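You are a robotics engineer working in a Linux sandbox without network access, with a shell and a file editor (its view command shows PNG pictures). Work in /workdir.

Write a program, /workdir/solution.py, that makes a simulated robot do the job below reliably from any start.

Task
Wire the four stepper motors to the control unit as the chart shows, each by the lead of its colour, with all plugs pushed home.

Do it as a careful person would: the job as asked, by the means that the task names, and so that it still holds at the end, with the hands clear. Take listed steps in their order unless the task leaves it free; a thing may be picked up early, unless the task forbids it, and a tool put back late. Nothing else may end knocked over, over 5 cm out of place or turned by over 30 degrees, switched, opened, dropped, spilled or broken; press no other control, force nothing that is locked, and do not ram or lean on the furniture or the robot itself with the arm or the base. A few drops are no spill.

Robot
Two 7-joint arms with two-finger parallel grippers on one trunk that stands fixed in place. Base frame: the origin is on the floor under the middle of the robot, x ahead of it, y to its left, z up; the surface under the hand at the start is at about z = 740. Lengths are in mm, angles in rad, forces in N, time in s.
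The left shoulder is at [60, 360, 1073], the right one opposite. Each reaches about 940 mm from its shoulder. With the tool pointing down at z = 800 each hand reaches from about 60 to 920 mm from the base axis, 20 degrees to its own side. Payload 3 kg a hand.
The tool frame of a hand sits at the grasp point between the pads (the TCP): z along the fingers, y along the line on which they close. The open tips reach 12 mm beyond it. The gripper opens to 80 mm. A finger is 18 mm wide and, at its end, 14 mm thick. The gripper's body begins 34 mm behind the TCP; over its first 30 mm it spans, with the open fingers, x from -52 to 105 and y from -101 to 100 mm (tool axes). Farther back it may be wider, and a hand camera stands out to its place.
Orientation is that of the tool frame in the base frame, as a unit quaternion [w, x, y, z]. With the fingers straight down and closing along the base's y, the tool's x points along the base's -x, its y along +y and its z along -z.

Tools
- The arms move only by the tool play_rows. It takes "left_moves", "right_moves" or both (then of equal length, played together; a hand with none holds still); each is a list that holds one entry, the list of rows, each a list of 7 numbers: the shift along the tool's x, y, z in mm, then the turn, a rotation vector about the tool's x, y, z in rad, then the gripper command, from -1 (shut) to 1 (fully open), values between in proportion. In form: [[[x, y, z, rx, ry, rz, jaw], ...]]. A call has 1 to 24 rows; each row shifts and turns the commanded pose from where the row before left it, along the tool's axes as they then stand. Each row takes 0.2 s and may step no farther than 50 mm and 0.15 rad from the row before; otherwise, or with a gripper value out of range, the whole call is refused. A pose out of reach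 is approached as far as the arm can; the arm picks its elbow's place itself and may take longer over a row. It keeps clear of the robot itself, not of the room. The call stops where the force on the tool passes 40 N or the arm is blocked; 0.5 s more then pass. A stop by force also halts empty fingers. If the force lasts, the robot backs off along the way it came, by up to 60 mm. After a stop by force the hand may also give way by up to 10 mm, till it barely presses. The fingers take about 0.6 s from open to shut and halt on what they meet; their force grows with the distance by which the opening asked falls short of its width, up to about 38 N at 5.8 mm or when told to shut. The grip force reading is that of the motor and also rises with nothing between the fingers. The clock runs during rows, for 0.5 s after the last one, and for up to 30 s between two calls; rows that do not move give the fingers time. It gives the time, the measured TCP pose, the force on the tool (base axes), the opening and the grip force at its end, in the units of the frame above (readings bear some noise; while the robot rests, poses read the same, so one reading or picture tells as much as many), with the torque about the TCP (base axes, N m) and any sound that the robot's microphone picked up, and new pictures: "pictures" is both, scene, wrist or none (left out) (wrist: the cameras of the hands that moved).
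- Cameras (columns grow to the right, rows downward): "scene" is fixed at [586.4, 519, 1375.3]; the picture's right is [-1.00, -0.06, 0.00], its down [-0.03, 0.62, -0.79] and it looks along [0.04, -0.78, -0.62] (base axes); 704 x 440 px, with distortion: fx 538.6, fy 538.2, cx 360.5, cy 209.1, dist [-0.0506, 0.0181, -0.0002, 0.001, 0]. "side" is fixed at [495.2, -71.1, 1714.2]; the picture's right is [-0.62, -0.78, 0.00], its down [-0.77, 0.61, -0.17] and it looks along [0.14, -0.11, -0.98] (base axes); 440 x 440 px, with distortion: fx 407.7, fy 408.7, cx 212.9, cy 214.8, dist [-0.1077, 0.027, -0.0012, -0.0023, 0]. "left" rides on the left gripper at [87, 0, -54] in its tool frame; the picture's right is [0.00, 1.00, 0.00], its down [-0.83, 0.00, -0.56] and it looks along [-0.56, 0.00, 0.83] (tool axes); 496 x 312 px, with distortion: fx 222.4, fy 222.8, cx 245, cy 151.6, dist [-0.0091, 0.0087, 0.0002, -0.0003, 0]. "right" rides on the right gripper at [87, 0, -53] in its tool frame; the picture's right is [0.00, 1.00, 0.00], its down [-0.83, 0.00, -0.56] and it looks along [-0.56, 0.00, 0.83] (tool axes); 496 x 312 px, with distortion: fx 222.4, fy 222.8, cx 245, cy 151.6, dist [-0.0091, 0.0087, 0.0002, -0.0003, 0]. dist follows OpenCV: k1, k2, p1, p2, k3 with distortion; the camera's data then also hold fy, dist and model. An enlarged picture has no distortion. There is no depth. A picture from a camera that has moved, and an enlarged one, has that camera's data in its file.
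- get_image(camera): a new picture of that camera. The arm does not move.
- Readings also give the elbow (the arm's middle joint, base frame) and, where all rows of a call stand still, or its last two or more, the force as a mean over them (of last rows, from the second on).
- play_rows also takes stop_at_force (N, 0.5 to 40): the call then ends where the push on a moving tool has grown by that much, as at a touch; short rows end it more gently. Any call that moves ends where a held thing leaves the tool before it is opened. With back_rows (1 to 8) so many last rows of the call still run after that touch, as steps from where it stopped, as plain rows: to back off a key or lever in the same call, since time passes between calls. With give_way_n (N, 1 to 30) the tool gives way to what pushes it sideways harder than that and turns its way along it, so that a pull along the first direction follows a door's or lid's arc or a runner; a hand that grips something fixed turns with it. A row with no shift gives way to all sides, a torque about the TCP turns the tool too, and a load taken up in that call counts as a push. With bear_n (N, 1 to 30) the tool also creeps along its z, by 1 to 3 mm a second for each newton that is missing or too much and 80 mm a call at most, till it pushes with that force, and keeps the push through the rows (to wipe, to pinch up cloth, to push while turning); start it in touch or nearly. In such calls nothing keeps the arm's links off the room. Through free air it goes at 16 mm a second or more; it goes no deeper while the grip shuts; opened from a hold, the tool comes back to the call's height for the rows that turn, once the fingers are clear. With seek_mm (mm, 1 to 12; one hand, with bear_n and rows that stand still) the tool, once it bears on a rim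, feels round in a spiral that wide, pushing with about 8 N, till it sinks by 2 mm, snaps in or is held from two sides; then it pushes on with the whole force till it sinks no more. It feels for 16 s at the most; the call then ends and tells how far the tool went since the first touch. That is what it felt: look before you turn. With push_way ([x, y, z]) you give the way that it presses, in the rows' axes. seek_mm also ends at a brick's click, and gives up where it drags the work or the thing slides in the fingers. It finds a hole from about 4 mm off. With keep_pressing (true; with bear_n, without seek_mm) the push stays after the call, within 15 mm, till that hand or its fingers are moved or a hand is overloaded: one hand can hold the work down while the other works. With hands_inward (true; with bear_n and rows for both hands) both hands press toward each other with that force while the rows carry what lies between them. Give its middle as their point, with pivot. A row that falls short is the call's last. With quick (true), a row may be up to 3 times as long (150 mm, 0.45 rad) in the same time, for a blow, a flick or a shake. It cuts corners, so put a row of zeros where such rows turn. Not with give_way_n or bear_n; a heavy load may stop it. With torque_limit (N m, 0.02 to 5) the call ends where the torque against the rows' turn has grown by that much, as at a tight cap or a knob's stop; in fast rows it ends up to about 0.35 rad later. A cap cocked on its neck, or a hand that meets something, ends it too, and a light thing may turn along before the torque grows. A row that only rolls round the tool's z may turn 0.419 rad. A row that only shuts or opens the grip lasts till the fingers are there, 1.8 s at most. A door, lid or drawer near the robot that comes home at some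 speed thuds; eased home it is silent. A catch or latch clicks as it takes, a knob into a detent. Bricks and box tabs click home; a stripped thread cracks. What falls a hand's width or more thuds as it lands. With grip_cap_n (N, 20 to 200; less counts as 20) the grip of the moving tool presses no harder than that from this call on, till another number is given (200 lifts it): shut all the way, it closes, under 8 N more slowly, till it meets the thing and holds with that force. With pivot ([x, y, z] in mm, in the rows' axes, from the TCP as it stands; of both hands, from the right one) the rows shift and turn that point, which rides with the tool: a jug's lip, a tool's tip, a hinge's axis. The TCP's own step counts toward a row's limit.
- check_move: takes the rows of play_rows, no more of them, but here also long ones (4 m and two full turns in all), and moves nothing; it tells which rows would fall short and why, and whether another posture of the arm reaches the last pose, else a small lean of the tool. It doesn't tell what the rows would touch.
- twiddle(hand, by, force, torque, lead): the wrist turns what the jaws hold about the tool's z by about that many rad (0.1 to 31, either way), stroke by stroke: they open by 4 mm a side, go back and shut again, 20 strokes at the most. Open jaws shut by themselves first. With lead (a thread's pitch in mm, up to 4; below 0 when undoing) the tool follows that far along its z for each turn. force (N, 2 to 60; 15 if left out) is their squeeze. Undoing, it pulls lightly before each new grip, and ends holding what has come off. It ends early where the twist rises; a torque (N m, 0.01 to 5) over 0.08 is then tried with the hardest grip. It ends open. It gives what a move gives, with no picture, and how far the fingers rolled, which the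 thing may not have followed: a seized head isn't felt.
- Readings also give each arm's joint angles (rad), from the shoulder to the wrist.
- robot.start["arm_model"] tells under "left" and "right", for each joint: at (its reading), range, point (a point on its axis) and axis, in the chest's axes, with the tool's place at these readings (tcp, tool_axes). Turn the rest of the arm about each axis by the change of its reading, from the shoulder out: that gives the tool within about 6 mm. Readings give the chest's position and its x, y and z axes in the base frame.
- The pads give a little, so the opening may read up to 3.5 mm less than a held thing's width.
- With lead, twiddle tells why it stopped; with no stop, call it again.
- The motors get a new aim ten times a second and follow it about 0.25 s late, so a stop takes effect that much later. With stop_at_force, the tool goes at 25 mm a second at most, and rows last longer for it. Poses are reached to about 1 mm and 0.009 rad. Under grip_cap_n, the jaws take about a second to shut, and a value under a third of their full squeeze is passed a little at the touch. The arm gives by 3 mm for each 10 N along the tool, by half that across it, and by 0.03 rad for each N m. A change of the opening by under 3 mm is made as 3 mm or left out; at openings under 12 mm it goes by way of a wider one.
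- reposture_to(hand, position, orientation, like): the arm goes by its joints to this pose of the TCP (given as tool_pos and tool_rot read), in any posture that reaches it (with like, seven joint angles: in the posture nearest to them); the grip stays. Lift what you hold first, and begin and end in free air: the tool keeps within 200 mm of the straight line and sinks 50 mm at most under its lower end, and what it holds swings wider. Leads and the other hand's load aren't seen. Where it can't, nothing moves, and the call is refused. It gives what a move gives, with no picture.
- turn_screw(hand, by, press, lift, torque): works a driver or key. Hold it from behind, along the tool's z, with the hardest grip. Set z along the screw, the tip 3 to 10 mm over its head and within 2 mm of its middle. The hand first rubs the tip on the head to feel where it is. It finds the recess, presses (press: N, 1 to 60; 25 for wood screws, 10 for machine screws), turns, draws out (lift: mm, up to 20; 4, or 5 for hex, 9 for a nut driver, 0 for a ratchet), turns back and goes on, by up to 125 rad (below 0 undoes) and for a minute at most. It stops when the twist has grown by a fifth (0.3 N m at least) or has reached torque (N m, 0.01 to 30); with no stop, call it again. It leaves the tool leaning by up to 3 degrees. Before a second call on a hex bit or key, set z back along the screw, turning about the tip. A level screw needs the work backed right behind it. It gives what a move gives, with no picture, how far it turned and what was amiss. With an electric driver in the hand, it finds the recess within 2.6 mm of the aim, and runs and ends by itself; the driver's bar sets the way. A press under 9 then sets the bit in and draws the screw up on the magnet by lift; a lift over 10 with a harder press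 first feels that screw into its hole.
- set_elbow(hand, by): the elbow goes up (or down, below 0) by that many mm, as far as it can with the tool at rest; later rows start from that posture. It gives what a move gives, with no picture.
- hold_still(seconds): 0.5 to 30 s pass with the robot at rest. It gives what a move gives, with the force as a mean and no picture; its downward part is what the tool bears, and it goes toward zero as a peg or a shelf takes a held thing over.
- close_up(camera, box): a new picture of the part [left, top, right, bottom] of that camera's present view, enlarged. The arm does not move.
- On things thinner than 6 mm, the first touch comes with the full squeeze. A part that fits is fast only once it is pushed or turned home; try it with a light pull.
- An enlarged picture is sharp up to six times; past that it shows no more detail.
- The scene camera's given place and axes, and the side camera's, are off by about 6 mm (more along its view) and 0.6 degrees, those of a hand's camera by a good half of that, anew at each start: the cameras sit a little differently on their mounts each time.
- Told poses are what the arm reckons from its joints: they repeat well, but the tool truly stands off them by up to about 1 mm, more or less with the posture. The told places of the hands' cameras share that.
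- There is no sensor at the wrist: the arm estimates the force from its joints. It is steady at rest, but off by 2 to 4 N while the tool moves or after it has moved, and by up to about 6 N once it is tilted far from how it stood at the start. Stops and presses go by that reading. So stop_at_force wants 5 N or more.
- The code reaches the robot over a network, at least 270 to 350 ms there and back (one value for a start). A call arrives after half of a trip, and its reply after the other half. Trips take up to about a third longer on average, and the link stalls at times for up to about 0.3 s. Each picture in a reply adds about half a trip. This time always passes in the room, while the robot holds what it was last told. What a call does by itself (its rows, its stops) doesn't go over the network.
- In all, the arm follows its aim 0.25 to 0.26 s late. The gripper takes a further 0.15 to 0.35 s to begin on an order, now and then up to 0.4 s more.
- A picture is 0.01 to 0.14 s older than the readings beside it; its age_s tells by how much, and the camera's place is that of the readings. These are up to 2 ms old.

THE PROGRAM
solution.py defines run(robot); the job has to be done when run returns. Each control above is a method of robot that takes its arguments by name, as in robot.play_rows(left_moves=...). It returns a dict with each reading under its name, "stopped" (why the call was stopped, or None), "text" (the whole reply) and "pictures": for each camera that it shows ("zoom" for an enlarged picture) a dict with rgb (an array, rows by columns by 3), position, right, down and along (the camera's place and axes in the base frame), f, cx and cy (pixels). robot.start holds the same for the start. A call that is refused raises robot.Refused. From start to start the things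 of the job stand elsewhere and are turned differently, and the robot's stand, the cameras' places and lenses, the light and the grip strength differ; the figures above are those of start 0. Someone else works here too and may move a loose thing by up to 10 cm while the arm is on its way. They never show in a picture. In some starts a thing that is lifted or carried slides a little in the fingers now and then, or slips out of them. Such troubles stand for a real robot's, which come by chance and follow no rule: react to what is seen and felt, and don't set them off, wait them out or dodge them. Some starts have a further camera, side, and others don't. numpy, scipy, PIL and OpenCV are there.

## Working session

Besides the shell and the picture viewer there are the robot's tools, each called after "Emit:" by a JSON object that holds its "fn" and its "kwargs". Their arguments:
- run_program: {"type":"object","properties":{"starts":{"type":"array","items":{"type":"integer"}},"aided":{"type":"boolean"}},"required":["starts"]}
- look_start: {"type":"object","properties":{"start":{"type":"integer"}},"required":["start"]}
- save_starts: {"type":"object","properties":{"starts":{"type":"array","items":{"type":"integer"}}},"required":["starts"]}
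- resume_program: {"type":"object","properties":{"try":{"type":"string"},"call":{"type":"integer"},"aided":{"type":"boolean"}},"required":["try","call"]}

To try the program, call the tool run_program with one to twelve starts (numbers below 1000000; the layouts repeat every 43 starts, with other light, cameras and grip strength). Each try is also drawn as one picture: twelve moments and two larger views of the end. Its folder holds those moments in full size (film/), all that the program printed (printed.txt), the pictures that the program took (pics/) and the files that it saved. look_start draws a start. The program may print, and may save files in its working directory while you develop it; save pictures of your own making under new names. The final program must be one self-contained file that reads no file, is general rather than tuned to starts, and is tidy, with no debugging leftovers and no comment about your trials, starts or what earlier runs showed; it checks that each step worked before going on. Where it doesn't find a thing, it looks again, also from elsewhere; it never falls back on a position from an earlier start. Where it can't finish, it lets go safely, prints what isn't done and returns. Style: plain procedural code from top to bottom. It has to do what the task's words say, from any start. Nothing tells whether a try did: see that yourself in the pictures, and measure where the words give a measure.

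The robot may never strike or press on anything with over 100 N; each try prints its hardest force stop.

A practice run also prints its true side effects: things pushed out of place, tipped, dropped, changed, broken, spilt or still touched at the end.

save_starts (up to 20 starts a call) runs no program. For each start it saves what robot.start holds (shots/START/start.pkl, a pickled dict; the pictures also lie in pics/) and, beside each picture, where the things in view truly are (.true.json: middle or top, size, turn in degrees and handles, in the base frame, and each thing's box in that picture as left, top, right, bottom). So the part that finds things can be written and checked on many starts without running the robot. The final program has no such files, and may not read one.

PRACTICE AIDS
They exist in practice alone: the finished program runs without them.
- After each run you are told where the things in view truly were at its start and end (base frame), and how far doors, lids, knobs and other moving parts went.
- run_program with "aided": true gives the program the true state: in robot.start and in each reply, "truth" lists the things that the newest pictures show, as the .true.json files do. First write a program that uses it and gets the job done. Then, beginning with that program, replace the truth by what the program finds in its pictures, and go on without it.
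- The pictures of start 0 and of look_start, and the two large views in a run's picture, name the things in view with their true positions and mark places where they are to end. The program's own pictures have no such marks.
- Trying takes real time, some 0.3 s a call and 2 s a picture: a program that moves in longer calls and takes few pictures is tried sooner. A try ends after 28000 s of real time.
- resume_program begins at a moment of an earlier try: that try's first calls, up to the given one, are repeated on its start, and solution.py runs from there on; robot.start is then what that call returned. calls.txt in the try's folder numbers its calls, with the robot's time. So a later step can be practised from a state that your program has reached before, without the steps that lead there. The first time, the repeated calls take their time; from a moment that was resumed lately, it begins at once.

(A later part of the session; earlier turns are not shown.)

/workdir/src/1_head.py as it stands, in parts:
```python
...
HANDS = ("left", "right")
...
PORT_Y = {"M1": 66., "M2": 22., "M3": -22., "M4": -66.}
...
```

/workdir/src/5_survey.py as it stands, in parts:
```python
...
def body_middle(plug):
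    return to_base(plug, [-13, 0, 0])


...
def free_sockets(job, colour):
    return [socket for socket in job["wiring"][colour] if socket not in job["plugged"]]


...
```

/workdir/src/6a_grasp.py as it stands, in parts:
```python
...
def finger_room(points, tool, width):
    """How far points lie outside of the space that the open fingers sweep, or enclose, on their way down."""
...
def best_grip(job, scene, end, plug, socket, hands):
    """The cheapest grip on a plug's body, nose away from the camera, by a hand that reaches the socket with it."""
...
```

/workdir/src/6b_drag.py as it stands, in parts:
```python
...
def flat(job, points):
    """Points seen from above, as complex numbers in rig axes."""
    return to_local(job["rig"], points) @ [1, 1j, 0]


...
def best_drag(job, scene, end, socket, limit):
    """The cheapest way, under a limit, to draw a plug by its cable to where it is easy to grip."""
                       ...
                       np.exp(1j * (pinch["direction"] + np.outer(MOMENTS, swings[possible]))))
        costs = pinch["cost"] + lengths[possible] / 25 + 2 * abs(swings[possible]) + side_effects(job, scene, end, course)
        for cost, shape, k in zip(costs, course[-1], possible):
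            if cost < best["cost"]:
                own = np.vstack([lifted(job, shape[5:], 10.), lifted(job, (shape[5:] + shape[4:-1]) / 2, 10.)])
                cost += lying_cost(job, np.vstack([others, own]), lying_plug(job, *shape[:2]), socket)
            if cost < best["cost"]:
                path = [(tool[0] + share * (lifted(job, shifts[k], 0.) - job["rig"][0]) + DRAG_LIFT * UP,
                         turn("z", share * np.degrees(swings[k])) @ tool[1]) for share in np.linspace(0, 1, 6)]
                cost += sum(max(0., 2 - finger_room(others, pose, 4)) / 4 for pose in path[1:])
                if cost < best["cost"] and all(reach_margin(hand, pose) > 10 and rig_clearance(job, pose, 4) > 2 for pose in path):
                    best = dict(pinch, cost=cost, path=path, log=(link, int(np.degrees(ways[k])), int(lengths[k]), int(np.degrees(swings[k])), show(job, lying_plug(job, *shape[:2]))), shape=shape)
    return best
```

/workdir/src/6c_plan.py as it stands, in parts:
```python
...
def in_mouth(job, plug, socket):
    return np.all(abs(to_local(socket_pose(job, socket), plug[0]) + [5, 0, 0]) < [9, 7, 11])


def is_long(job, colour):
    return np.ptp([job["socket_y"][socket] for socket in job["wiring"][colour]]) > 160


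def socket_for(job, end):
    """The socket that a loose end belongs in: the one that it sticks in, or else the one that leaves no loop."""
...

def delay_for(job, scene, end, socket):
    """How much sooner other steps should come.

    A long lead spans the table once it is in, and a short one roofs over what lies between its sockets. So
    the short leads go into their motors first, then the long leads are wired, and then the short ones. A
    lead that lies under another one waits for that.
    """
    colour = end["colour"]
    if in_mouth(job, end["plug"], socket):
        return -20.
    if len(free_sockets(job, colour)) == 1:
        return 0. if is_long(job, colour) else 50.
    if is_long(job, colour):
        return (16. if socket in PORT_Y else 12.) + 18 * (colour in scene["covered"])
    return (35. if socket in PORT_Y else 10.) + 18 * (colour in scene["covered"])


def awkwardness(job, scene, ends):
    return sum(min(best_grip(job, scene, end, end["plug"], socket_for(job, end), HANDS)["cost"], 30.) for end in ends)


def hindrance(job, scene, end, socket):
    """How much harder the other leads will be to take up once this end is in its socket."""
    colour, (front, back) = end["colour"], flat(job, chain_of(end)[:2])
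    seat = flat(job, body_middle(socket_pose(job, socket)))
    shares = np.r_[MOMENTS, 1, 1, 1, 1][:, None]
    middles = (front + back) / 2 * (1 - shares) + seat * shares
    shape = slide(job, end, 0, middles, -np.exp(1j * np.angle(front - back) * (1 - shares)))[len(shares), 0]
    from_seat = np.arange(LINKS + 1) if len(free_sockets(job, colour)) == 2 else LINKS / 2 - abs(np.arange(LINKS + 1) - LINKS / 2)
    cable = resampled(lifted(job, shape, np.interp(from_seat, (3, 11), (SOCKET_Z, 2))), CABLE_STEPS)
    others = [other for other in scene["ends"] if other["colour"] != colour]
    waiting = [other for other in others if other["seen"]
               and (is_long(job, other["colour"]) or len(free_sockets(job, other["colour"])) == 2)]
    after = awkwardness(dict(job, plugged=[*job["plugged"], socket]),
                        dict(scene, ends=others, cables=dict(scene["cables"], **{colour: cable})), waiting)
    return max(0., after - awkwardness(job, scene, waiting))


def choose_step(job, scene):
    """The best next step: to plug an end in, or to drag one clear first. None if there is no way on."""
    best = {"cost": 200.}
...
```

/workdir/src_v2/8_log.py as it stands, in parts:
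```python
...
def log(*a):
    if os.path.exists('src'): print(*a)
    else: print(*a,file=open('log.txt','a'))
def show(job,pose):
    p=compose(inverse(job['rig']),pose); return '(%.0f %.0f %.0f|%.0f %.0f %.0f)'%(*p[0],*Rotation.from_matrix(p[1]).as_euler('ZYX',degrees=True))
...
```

View /workdir/tmp/a.png

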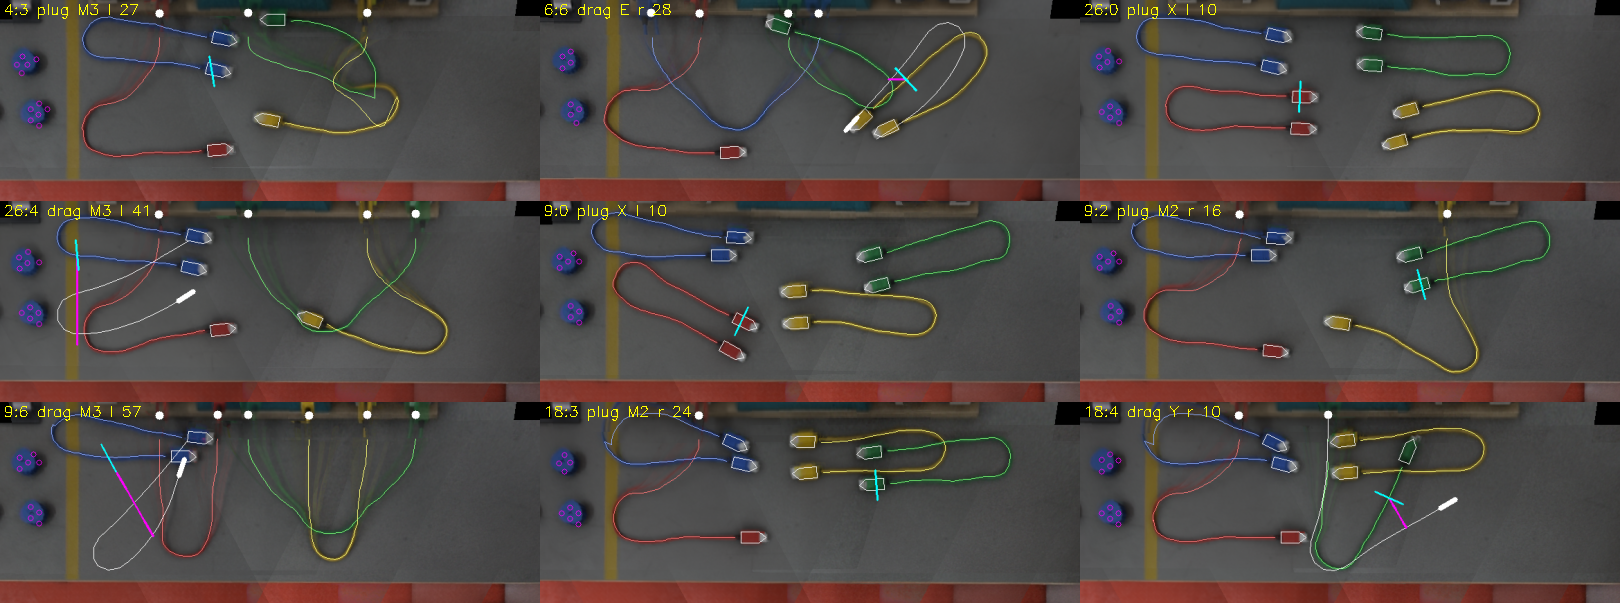

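```bash
cd /workdir && python3 - <<'E'
p='src/6c_plan.py'; s=open(p).read()
a=s.index('def delay_for')
s=s[:a]+'''def delay_for(job, scene, end, socket):
    """How much sooner other steps should come.

    A long lead spans the table once it is in, and a short one roofs over what lies between its sockets. So
    the short leads go into their motors first, then the long leads are wired, and then the short ones. A
    lead that lies under another one waits for that.
    """
    colour = end["colour"]
    if in_mouth(job, end["plug"], socket):
        return -20.
    if len(free_sockets(job, colour)) == 1:
        return 0. if is_long(job, colour) else 90.
    if is_long(job, colour):
        return (16. if socket in PORT_Y else 12.) + 18 * (colour in scene["covered"])
    return (35. if socket in PORT_Y else 10.) + 18 * (colour in scene["covered"])


def hindrance(job, scene, end, socket):
    """The cost of the plugs that should go first and that this lead will roof over once the end is in."""
    colour = end["colour"]
    places = flat(job, np.reshape([body_middle(other["plug"]) for other in scene["ends"] if other["colour"] != colour and (
        is_long(job, other["colour"]) or len(free_sockets(job, other["colour"])) == 2)], (-1, 3)))
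    if len(free_sockets(job, colour)) == 2:
        return 12. * np.any((places.real > -130) & (abs(places.imag - job["socket_y"][socket]) < 26))
    ys = [job["socket_y"][name] for name in job["wiring"][colour]]
    inside = places.real > -190 + 120 * ((places.imag - np.mean(ys)) / (np.ptp(ys) / 2 + 25)) ** 2
    return 18. * np.sum(inside & (abs(places.imag - np.mean(ys)) < np.ptp(ys) / 2 + 25))


def choose_step(job, scene):
    """The best next step: to plug an end in, or to drag one clear first. None if there is no way on."""
    best = {"cost": np.inf}
    for end in sorted(scene["ends"], key=lambda end: delay_for(job, scene, end, socket_for(job, end))):
        socket = socket_for(job, end)
        delay = delay_for(job, scene, end, socket)
        if delay >= best["cost"]:
            break
        step = best_grip(job, scene, end, end["plug"], socket, HANDS) if end["seen"] else {"cost": np.inf}
        effort = step["cost"] + max(0., step["cost"] - 12)
        cost = delay + effort + hindrance(job, scene, end, socket)
        log('   grip',end['colour'],socket,show(job,end['plug']),delay,round(step['cost'],1),round(cost,1))
        delay += 10 * (len(free_sockets(job, end["colour"])) == 2)
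        if effort > 9 and delay < best["cost"] and not in_mouth(job, end["plug"], socket):
            drag = best_drag(job, scene, end, socket, min(effort - 5, 150.))
            log('   drag',end['colour'],socket,round(drag['cost'],1),drag.get('log'))
            if "path" in drag:
                step, cost = drag, min(cost, delay + drag["cost"] / 2)
        if cost < best["cost"]:
            best = dict(step, cost=cost, end=end, socket=socket)
    return best if "end" in best else None


'''
open(p,'w').write(s)
p='src/6b_drag.py'; s=open(p).read()
s=s.replace('''np.linspace(0, 1, 6)]
                cost += sum(max(0., 2 - finger_room(others, pose, 4)) / 4 for pose in path[1:])
''','''np.linspace(0, 1, 6)]
                hits = [finger_room(others, pose, 4) < 0 for pose in path[1:]]
                cost += (1 - np.argmax(hits) / len(hits)) * lengths[k] / 5 * any(hits)
''')
open(p,'w').write(s)
E
export OMP_NUM_THREADS=1; time python3 t5.py 012/4:3 012/6:6 013/26:4 012/9:2 012/9:6 013/18:3 013/18:4 013/18:7 013/27:6 013/28:7 013/19:7 013/22:7 | cut -c1-150
```

```text
012 4:3 1s drag Y r 16 (9, 210, 50, 0, '(-2 -52 6|13 0 0)') 
012 6:6 1s drag Y r 15 (8, 210, 85, -35, '(-2 -90 7|-4 0 0)') 
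013 26:4 2s drag M3 l 32 (10, 180, 130, -35, '(-111 100 6|-59 0 0)') 
012 9:2 1s plug M2 r 16  
012 9:6 2s drag Z l 40 (15, 180, 130, -35, '(-54 91 6|-73 0 0)') 
013 18:3 3s plug M2 r 24  {'yellow'}
013 18:4 3s drag M3 l 30 (10, 210, 25, -35, '(-121 70 6|-103 0 0)') 
013 18:7 1s drag E r 36 (18, 90, 50, 35, '(-70 102 7|101 0 0)') 
013 27:6 1s drag Z l 14 (11, 239, 130, 35, '(-25 80 6|14 0 0)') 
013 28:7 1s drag Y r 17 (11, 0, 25, 0, '(-2 -16 6|18 0 0)') 
013 19:7 1s drag M1 r 93 (6, 239, 50, -35, '(-173 -12 6|-74 0 0)') 
013 22:7 2s drag E r 26 (15, 300, 50, 0, '(-139 -84 6|103 0 0)') 
real	0m18.946s
user	0m18.825s
sys	0m0.064s
```

View /workdir/tmp/a.png

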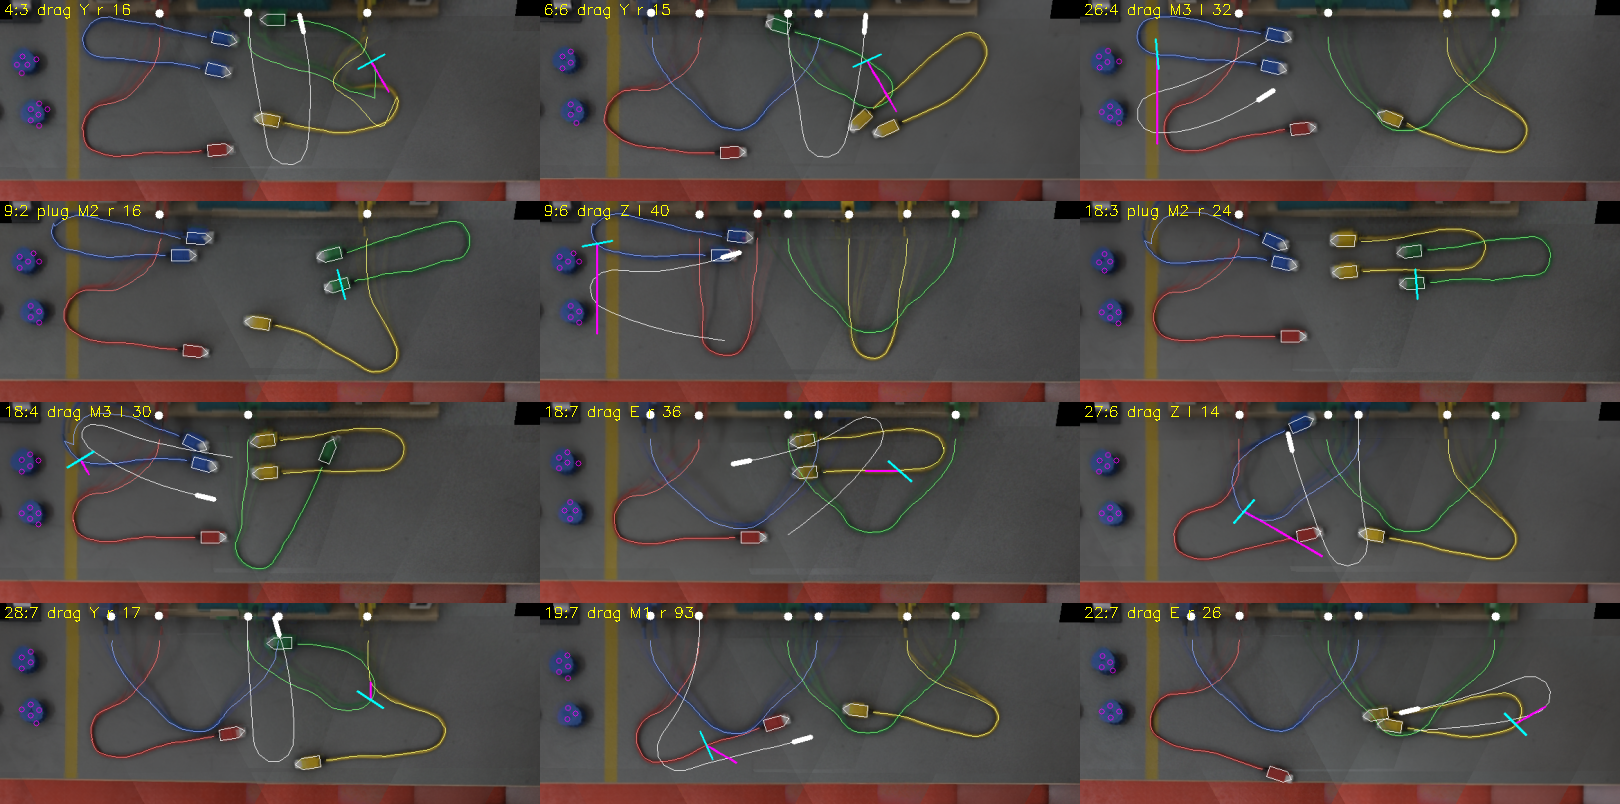

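```bash
cd /workdir && ls && wc -l src/*.py src_v2/*.py && cat build.sh
```

```text
__pycache__
build.sh
col.py
dev.py
dev_dangle.py
dev_e.py
dev_ins.py
dev_survey.py
dev_v1.py
dev_v2.py
dims.py
fing.py
geo.py
lg.py
lib.py
main.py
mk.py
mont.py
mont2.py
pics
rod.py
rod2.py
rod3.py
runs
shots
show.py
solution.py
src
src_v1
src_v2
start0
t1.py
t2.py
t3.py
t4.py
t5.py
t6.py
t7.py
tall.py
tmp
    40 src/1_head.py
   126 src/2_geometry.py
   166 src/3_fitting.py
   181 src/4_robot.py
   239 src/5_survey.py
   113 src/6a_grasp.py
   153 src/6b_drag.py
    72 src/6c_plan.py
   179 src/7_handling.py
     9 src/8_log.py
    39 src_v2/1_head.py
   115 src_v2/2_geometry.py
   166 src_v2/3_fitting.py
   156 src_v2/4_robot.py
   198 src_v2/5_survey.py
   254 src_v2/6_grasp.py
   179 src_v2/7_handling.py
     9 src_v2/8_log.py
  2394 total
#!/bin/bash
cd /workdir; cat src/[1-8]*.py ${1:-src/9_run.py} > solution.py; python3 -m py_compile solution.py && echo built
```

```bash
cd /workdir && cat src/1_head.py src/2_geometry.py src/4_robot.py
```

```text
"""Wire four stepper motors to a control unit, one coloured lead each.

Lengths are in mm. A pose is a pair (position, rotation matrix) in the base frame.
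Rig axes: the origin is on the table under the middle of the control unit's face, x goes into the
sockets, y to the robot's left, z up. Plug axes: the origin is where the nose leaves the body,
x goes along the nose, y across the wide side.
"""
import itertools

import cv2
import numpy as np
from scipy import ndimage
from scipy.spatial.transform import Rotation

HANDS = ("left", "right")
SIDE = {"left": 1, "right": -1}
SHOULDER = {hand: np.array([60., 360. * SIDE[hand], 1073.]) for hand in HANDS}
HUES = {"red": 2, "green": 138, "blue": 221, "yellow": 47, "teal": 193}
CHROMA = {"red": (1, -.5, -.5), "green": (-.5, 1, -.5), "blue": (-.5, -.5, 1), "yellow": (.5, .5, -1),
          "teal": (-1, .5, .5)}
LEADS = ("red", "green", "blue", "yellow")
UP = np.array([0., 0., 1.])
FINGERS_DOWN = np.diag([-1., 1., -1.])

TABLE_Z = 740.
PORT_Y = {"M1": 66., "M2": 22., "M3": -22., "M4": -66.}
MOTOR_Y = (220., 150., -150., -220.)
SOCKET_Z = 40.
RIM_SIZE, RIM_WIDTH = (13.65, 9.85), .7
UNIT_BOX = ((0., -97., 11.), (60.5, 97., 67.5))
BODY_BOX = ((-26., -8., -6.5), (0., 8., 6.5))
NOSE_LENGTH = 10.1
TAIL_END = (-35., 0., 0.)
CABLE_STEP, CABLE_STEPS = 6., 64

CLOSE_HEIGHT, CLEAR_HEIGHT = 80., 130.
SURVEY_STOPS = (((-170, 90, 200, -6), (-170, -90, 200, -6), (-75, 0, 175, -18)),
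                ((-230, -130, 150, 10), (-230, 0, 150, 10), (-230, 130, 150, 10)))


# ---------------------------------------------------------------- geometry

def turn(axis, degrees):
    return Rotation.from_euler(axis, degrees, degrees=True).as_matrix()


def hand_rotation(yaw, tilt=0., roll=0.):
    """Fingers down, with the camera looking along yaw; a positive tilt points the fingers forward."""
    return turn("z", yaw) @ turn("x", roll) @ turn("y", -tilt) @ FINGERS_DOWN


def heading(direction):
    return np.degrees(np.arctan2(direction[1], direction[0]))


def wrap(degrees):
    return (degrees + 180) % 360 - 180


def angle_between(first, second):
    return np.degrees(Rotation.from_matrix(first.T @ second).magnitude())


def to_base(pose, points):
    return pose[0] + np.asarray(points, float) @ pose[1].T


def to_local(pose, points):
    return (np.asarray(points, float) - pose[0]) @ pose[1]


def compose(first, second):
    return to_base(first, second[0]), first[1] @ second[1]


def inverse(pose):
    return -pose[1].T @ pose[0], pose[1].T


def distances(points, others):
    """For each point, how far the nearest of the others is."""
    return np.linalg.norm(np.reshape(points, (-1, 1, 3)) - np.reshape(others, (-1, 3)), axis=2).min(axis=1, initial=np.inf)


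def nearest(point, others):
    return distances(point, others)[0]


def resampled(line, count):
    """So many points, evenly spaced along a line of points."""
    along = np.r_[0, np.cumsum(np.linalg.norm(np.diff(line, axis=0), axis=1))]
    return np.column_stack([np.interp(np.linspace(0, along[-1], count), along, column) for column in line.T])


def lattice(*axes):
    return np.stack(np.meshgrid(*axes, indexing="ij"), -1).reshape(-1, len(axes)).astype(float)


def rounded_box(box, radius):
    """Points whose convex hull is a box with rounded edges."""
    low, high = np.array(box[0]) + radius, np.array(box[1]) - radius
    ways = lattice((0, 1), (0, 1), (0, 1))[1:]
    ways /= np.linalg.norm(ways, axis=1, keepdims=True)
    return np.vstack([np.where(signs > 0, high, low) + radius * ways * signs
                      for signs in lattice((-1, 1), (-1, 1), (-1, 1))])


BODY = rounded_box(BODY_BOX, 1.1)
NOSE = np.vstack([lattice((0, NOSE_LENGTH - 1.5), (-5.9, 5.9), (-4.07, 4.07)),
                  lattice((NOSE_LENGTH,), (-5., 5.), (-3.17, 3.17))])
TAIL = np.vstack([lattice((-26,), (-4, 4), (-4, 4)), lattice((-35,), (-3, 3), (-3, 3))])
UNIT = rounded_box(UNIT_BOX, 2.)


# ---------------------------------------------------------------- pictures

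def camera_pose(view):
    return np.asarray(view["position"], float), np.column_stack([view["right"], view["down"], view["along"]])


def project(view, points):
    local = to_local(camera_pose(view), points)
    depth = np.maximum(local[..., 2], 1.)
    x, y = local[..., 0] / depth, local[..., 1] / depth
    if "dist" in view:
        k1, k2, p1, p2, k3 = view["dist"]
        r = np.minimum(x * x + y * y, 4.)
        gain = 1 + r * (k1 + r * (k2 + r * k3))
        x, y = (x * gain + 2 * p1 * x * y + p2 * (r + 2 * x * x),
                y * gain + 2 * p2 * x * y + p1 * (r + 2 * y * y))
    return np.stack([view["cx"] + view["f"] * x, view["cy"] + view.get("fy", view["f"]) * y], -1)


def pixels_per_mm(view, point):
    return view["f"] / max((point - view["position"]) @ view["along"], 1.)


def in_picture(view, pixels, margin=0.):
    height, width = view["rgb"].shape[:2]
    return np.all((pixels >= margin) & (pixels <= np.array([width, height]) - 1 - margin), axis=-1)


def sample(image, pixels):
    return ndimage.map_coordinates(image, [pixels[..., 1], pixels[..., 0]], order=1, mode="nearest")


def table_grey(view):
    """The colour of the table, taken as the median of the picture's unsaturated middle tones."""
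    pixels = view["rgb"][:view["rgb"].shape[0] * 2 // 3:2, ::2].reshape(-1, 3).astype(float)
    plain = pixels[(np.ptp(pixels, axis=1) < .3 * pixels.max(axis=1)) & (pixels.max(axis=1) > 30)]
    return np.median(plain, axis=0) if len(plain) else np.full(3, 90.)


def balanced(view):
    """The picture with the table's grey as one."""
    return (view["rgb"] / view["grey"]).astype(np.float32)


def colour_masks(view):
    hue, saturation, value = cv2.split(cv2.cvtColor(cv2.GaussianBlur(balanced(view), (0, 0), .6), cv2.COLOR_RGB2HSV))
    masks = {name: (abs(wrap(hue - centre)) < (20 if name == "green" else 11)) & (value > .3)
             & (saturation > {"yellow": .58, "red": .42}.get(name, .36)) for name, centre in HUES.items()}
    masks["white"] = (saturation < .25) & (value > 1.3)
    return masks


# ---------------------------------------------------------------- moving and looking

def tool_pose(job, hand):
    w, x, y, z = job["readings"][hand + "_tool_rot"]
    return np.array(job["readings"][hand + "_tool_pos"], float), Rotation.from_quat([x, y, z, w]).as_matrix()


def opening(job, hand):
    return job["readings"][hand + "_grip_width"]


def force(job, hand):
    return np.array(job["readings"][hand + "_contact_force"], float)


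def steps_needed(start, goal, speed):
    return int(max(np.linalg.norm(goal[0] - start[0]) / (speed * .2), angle_between(start[1], goal[1]) / 7.5)) + 1


def rows_between(start, goal, count, jaw):
    step = Rotation.from_matrix(start[1].T @ goal[1]).as_rotvec() / count
    shift = start[1].T @ (goal[0] - start[0]) / count
    return [[*Rotation.from_rotvec(-k * step).apply(shift).tolist(), *step.tolist(), jaw] for k in range(count)]


def still_rows(job, hand, count):
    return [[0., 0., 0., 0., 0., 0., job["jaw"][hand]]] * count


def play(job, rows, **options):
    """Play rows for one hand or both. Returns whether they ran to their end."""
    for first in range(0, len(next(iter(rows.values()))), 24):
        reply = job["robot"].play_rows(**{hand + "_moves": [part[first:first + 24]] for hand, part in rows.items()},
                                       **options)
        job["readings"] = reply
        if reply["stopped"]:
            if 'changed' not in reply['stopped'] and 'sank' not in reply['stopped']: log('  STOP',reply['t'],reply['stopped'],[(h,reply[h+'_joint angles'],reply[h+'_tool_pos']) for h in rows])
            return False
    return True


def move(job, paths, speed=170., settle=0, **options):
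    """Take each hand through its list of poses, all hands in step. Returns whether nothing stopped them."""
    rows = {hand: [] for hand in paths}
    starts = {hand: tool_pose(job, hand) for hand in paths}
    for poses in zip(*paths.values()):
        goals = dict(zip(paths, poses))
        count = max(steps_needed(starts[hand], goals[hand], speed) for hand in paths)
        for hand in paths:
            rows[hand] += rows_between(starts[hand], goals[hand], count, job["jaw"][hand])
        starts = goals
    return play(job, {hand: part + still_rows(job, hand, settle) for hand, part in rows.items()}, **options)


def aim_jaws(job, hand, width):
    """Set the opening that the next rows of this hand will ask for."""
    job["jaw"][hand] = width / 40. - 1


def set_jaws(job, hand, width):
    aim_jaws(job, hand, width)
    play(job, {hand: still_rows(job, hand, 2)})


def raised(pose, height):
    """The same pose, at least so high over the table."""
    return np.array([*pose[0][:2], max(pose[0][2], TABLE_Z + height)]), pose[1]


def turning_path(hand, start, goal):
    """Poses from start to goal that turn the hand the way round that its wrist allows."""
    yaws = [wrap(heading(pose[1][:, 1]) - 90 + 70 * SIDE[hand]) for pose in (start, goal)]
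    if abs(yaws[1] - yaws[0]) < 150:
        return [goal]
    return [((start[0] + goal[0]) / 2, hand_rotation(np.mean(yaws) - 70 * SIDE[hand])), goal]


def wrist_offset(hand, tool):
    return to_base(tool, [0, 0, -207]) - SHOULDER[hand]


def elbow_swing(job, hand):
    """How far the elbow is out of the upright plane through shoulder and wrist."""
    across = np.cross(UP, wrist_offset(hand, tool_pose(job, hand)))
    return abs(across @ (job["readings"][hand + "_elbow"] - SHOULDER[hand])) / np.linalg.norm(across)


def raise_elbow(job, hand):
    """Bring back an elbow that has swung aside; high over the table, if need be, by a new posture of the arm."""
    if elbow_swing(job, hand) > 40:
        job["readings"] = job["robot"].set_elbow(hand=hand, by=200)
    tool = tool_pose(job, hand)
    if elbow_swing(job, hand) > 70 and tool[0][2] > TABLE_Z + 160:
        log('  REPOSTURE',hand,round(elbow_swing(job, hand)),job['readings'][hand+'_joint angles'])
        bearing, yaw = np.radians([heading(wrist_offset(hand, tool)), heading(tool[1][:, 1]) - 90])
        like = [-SIDE[hand] * bearing, .3, 0., 2., 0., .9, SIDE[hand] * (yaw - bearing)]
        job["readings"] = job["robot"].reposture_to(hand=hand, position=tool[0].tolist(), like=like,
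                                                    orientation=list(job["readings"][hand + "_tool_rot"]))
        log('  ->',round(elbow_swing(job, hand)),job['readings'][hand+'_joint angles'])


def travel(job, hand, goal, height, speed=170., settle=0):
    """Go up to a height, across, and down to the goal. Returns whether nothing stopped the hand."""
    start = raised(tool_pose(job, hand), height)
    if not move(job, {hand: [start, *turning_path(hand, start, raised(goal, height))]}, speed):
        return False
    raise_elbow(job, hand)
    return move(job, {hand: [goal]}, speed / 2, settle)


def withdraw(job, hand):
    """Take a hand straight up out of the cables' reach; its next rows open it wide."""
    if tool_pose(job, hand)[0][2] < TABLE_Z + CLEAR_HEIGHT - 5:
        move(job, {hand: [raised(tool_pose(job, hand), CLEAR_HEIGHT)]}, speed=100.)
    aim_jaws(job, hand, 80)


def rest_pose(hand):
    return np.array([520., 420. * SIDE[hand] - 40, TABLE_Z + 250]), FINGERS_DOWN


def as_view(job, hand, picture):
    """A hand camera's picture with the tool's pose, the table's grey and the camera's true place."""
    view = dict(picture, tool=compose(camera_pose(picture), inverse(job["mount"][hand])), grey=job["grey"][hand])
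    view["position"] = picture["position"] + view["tool"][1] @ job["camera_error"][hand]
    return view


def look_from(job, goals):
    """Move both hands and take a picture with each."""
    move(job, {hand: [pose] for hand, pose in goals.items()}, speed=200., settle=1)
    views = []
    for hand in goals:
        raise_elbow(job, hand)
        picture = job["robot"].get_image(camera=hand)["pictures"][hand]
        job["grey"][hand] = table_grey(picture)
        views.append(as_view(job, hand, picture))
    return views


def look_closely(job, hand, points, margin):
    """An enlarged picture from a hand's camera that shows these points with a margin in mm."""
    view = dict(job["robot"].start["pictures"][hand])
    tool = tool_pose(job, hand)
    place, axes = compose(tool, job["mount"][hand])
    view.update(position=place + tool[1] @ job["camera_error"][hand], right=axes[:, 0], down=axes[:, 1], along=axes[:, 2])
    pixels = project(view, points)
    size = np.array(view["rgb"].shape[1::-1], float)
    span = np.ptp(pixels, axis=0) + 2 * margin * pixels_per_mm(view, np.mean(points, axis=0))
    span = size * np.clip(max(span / size), 1 / 6, .9)
    corner = np.clip((pixels.min(axis=0) + pixels.max(axis=0) - span) / 2, 0, size - span)
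    reply = job["robot"].close_up(camera=hand, box=[*corner.tolist(), *(corner + span).tolist()])
    return as_view(job, hand, reply["pictures"]["zoom"])


def new_job(robot):
    job = {"robot": robot, "readings": robot.start, "jaw": dict.fromkeys(HANDS, 1.), "mount": {}, "grey": {},
           "camera_error": {hand: np.zeros(3) for hand in HANDS}, "plugged": {}, "tried": []}
    for hand in HANDS:
        job["mount"][hand] = compose(inverse(tool_pose(job, hand)), camera_pose(robot.start["pictures"][hand]))
        job["grey"][hand] = table_grey(robot.start["pictures"][hand])
    return job


def find_cameras_and_rig(job):
    """Measure where the hands' cameras sit and where the rig stands. Returns whether that worked."""
    for ahead, aside in ((560, -50), (620, -130), (520, 30), (600, 80)):
        views = look_from(job, {hand: (np.array([ahead, aside + 170. * SIDE[hand], TABLE_Z + 250]), FINGERS_DOWN)
                                for hand in HANDS})
        errors = [camera_error(view, opening(job, hand)) for hand, view in zip(HANDS, views)]
        if any(error is None for error in errors):
            continue
        for hand, view, error in zip(HANDS, views, errors):
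            job["camera_error"][hand] = job["camera_error"][hand] + error
            view["position"] = view["position"] + view["tool"][1] @ error
        job["rig"] = find_rig(views)
        if job["rig"] is not None:
            return True
    return False
```

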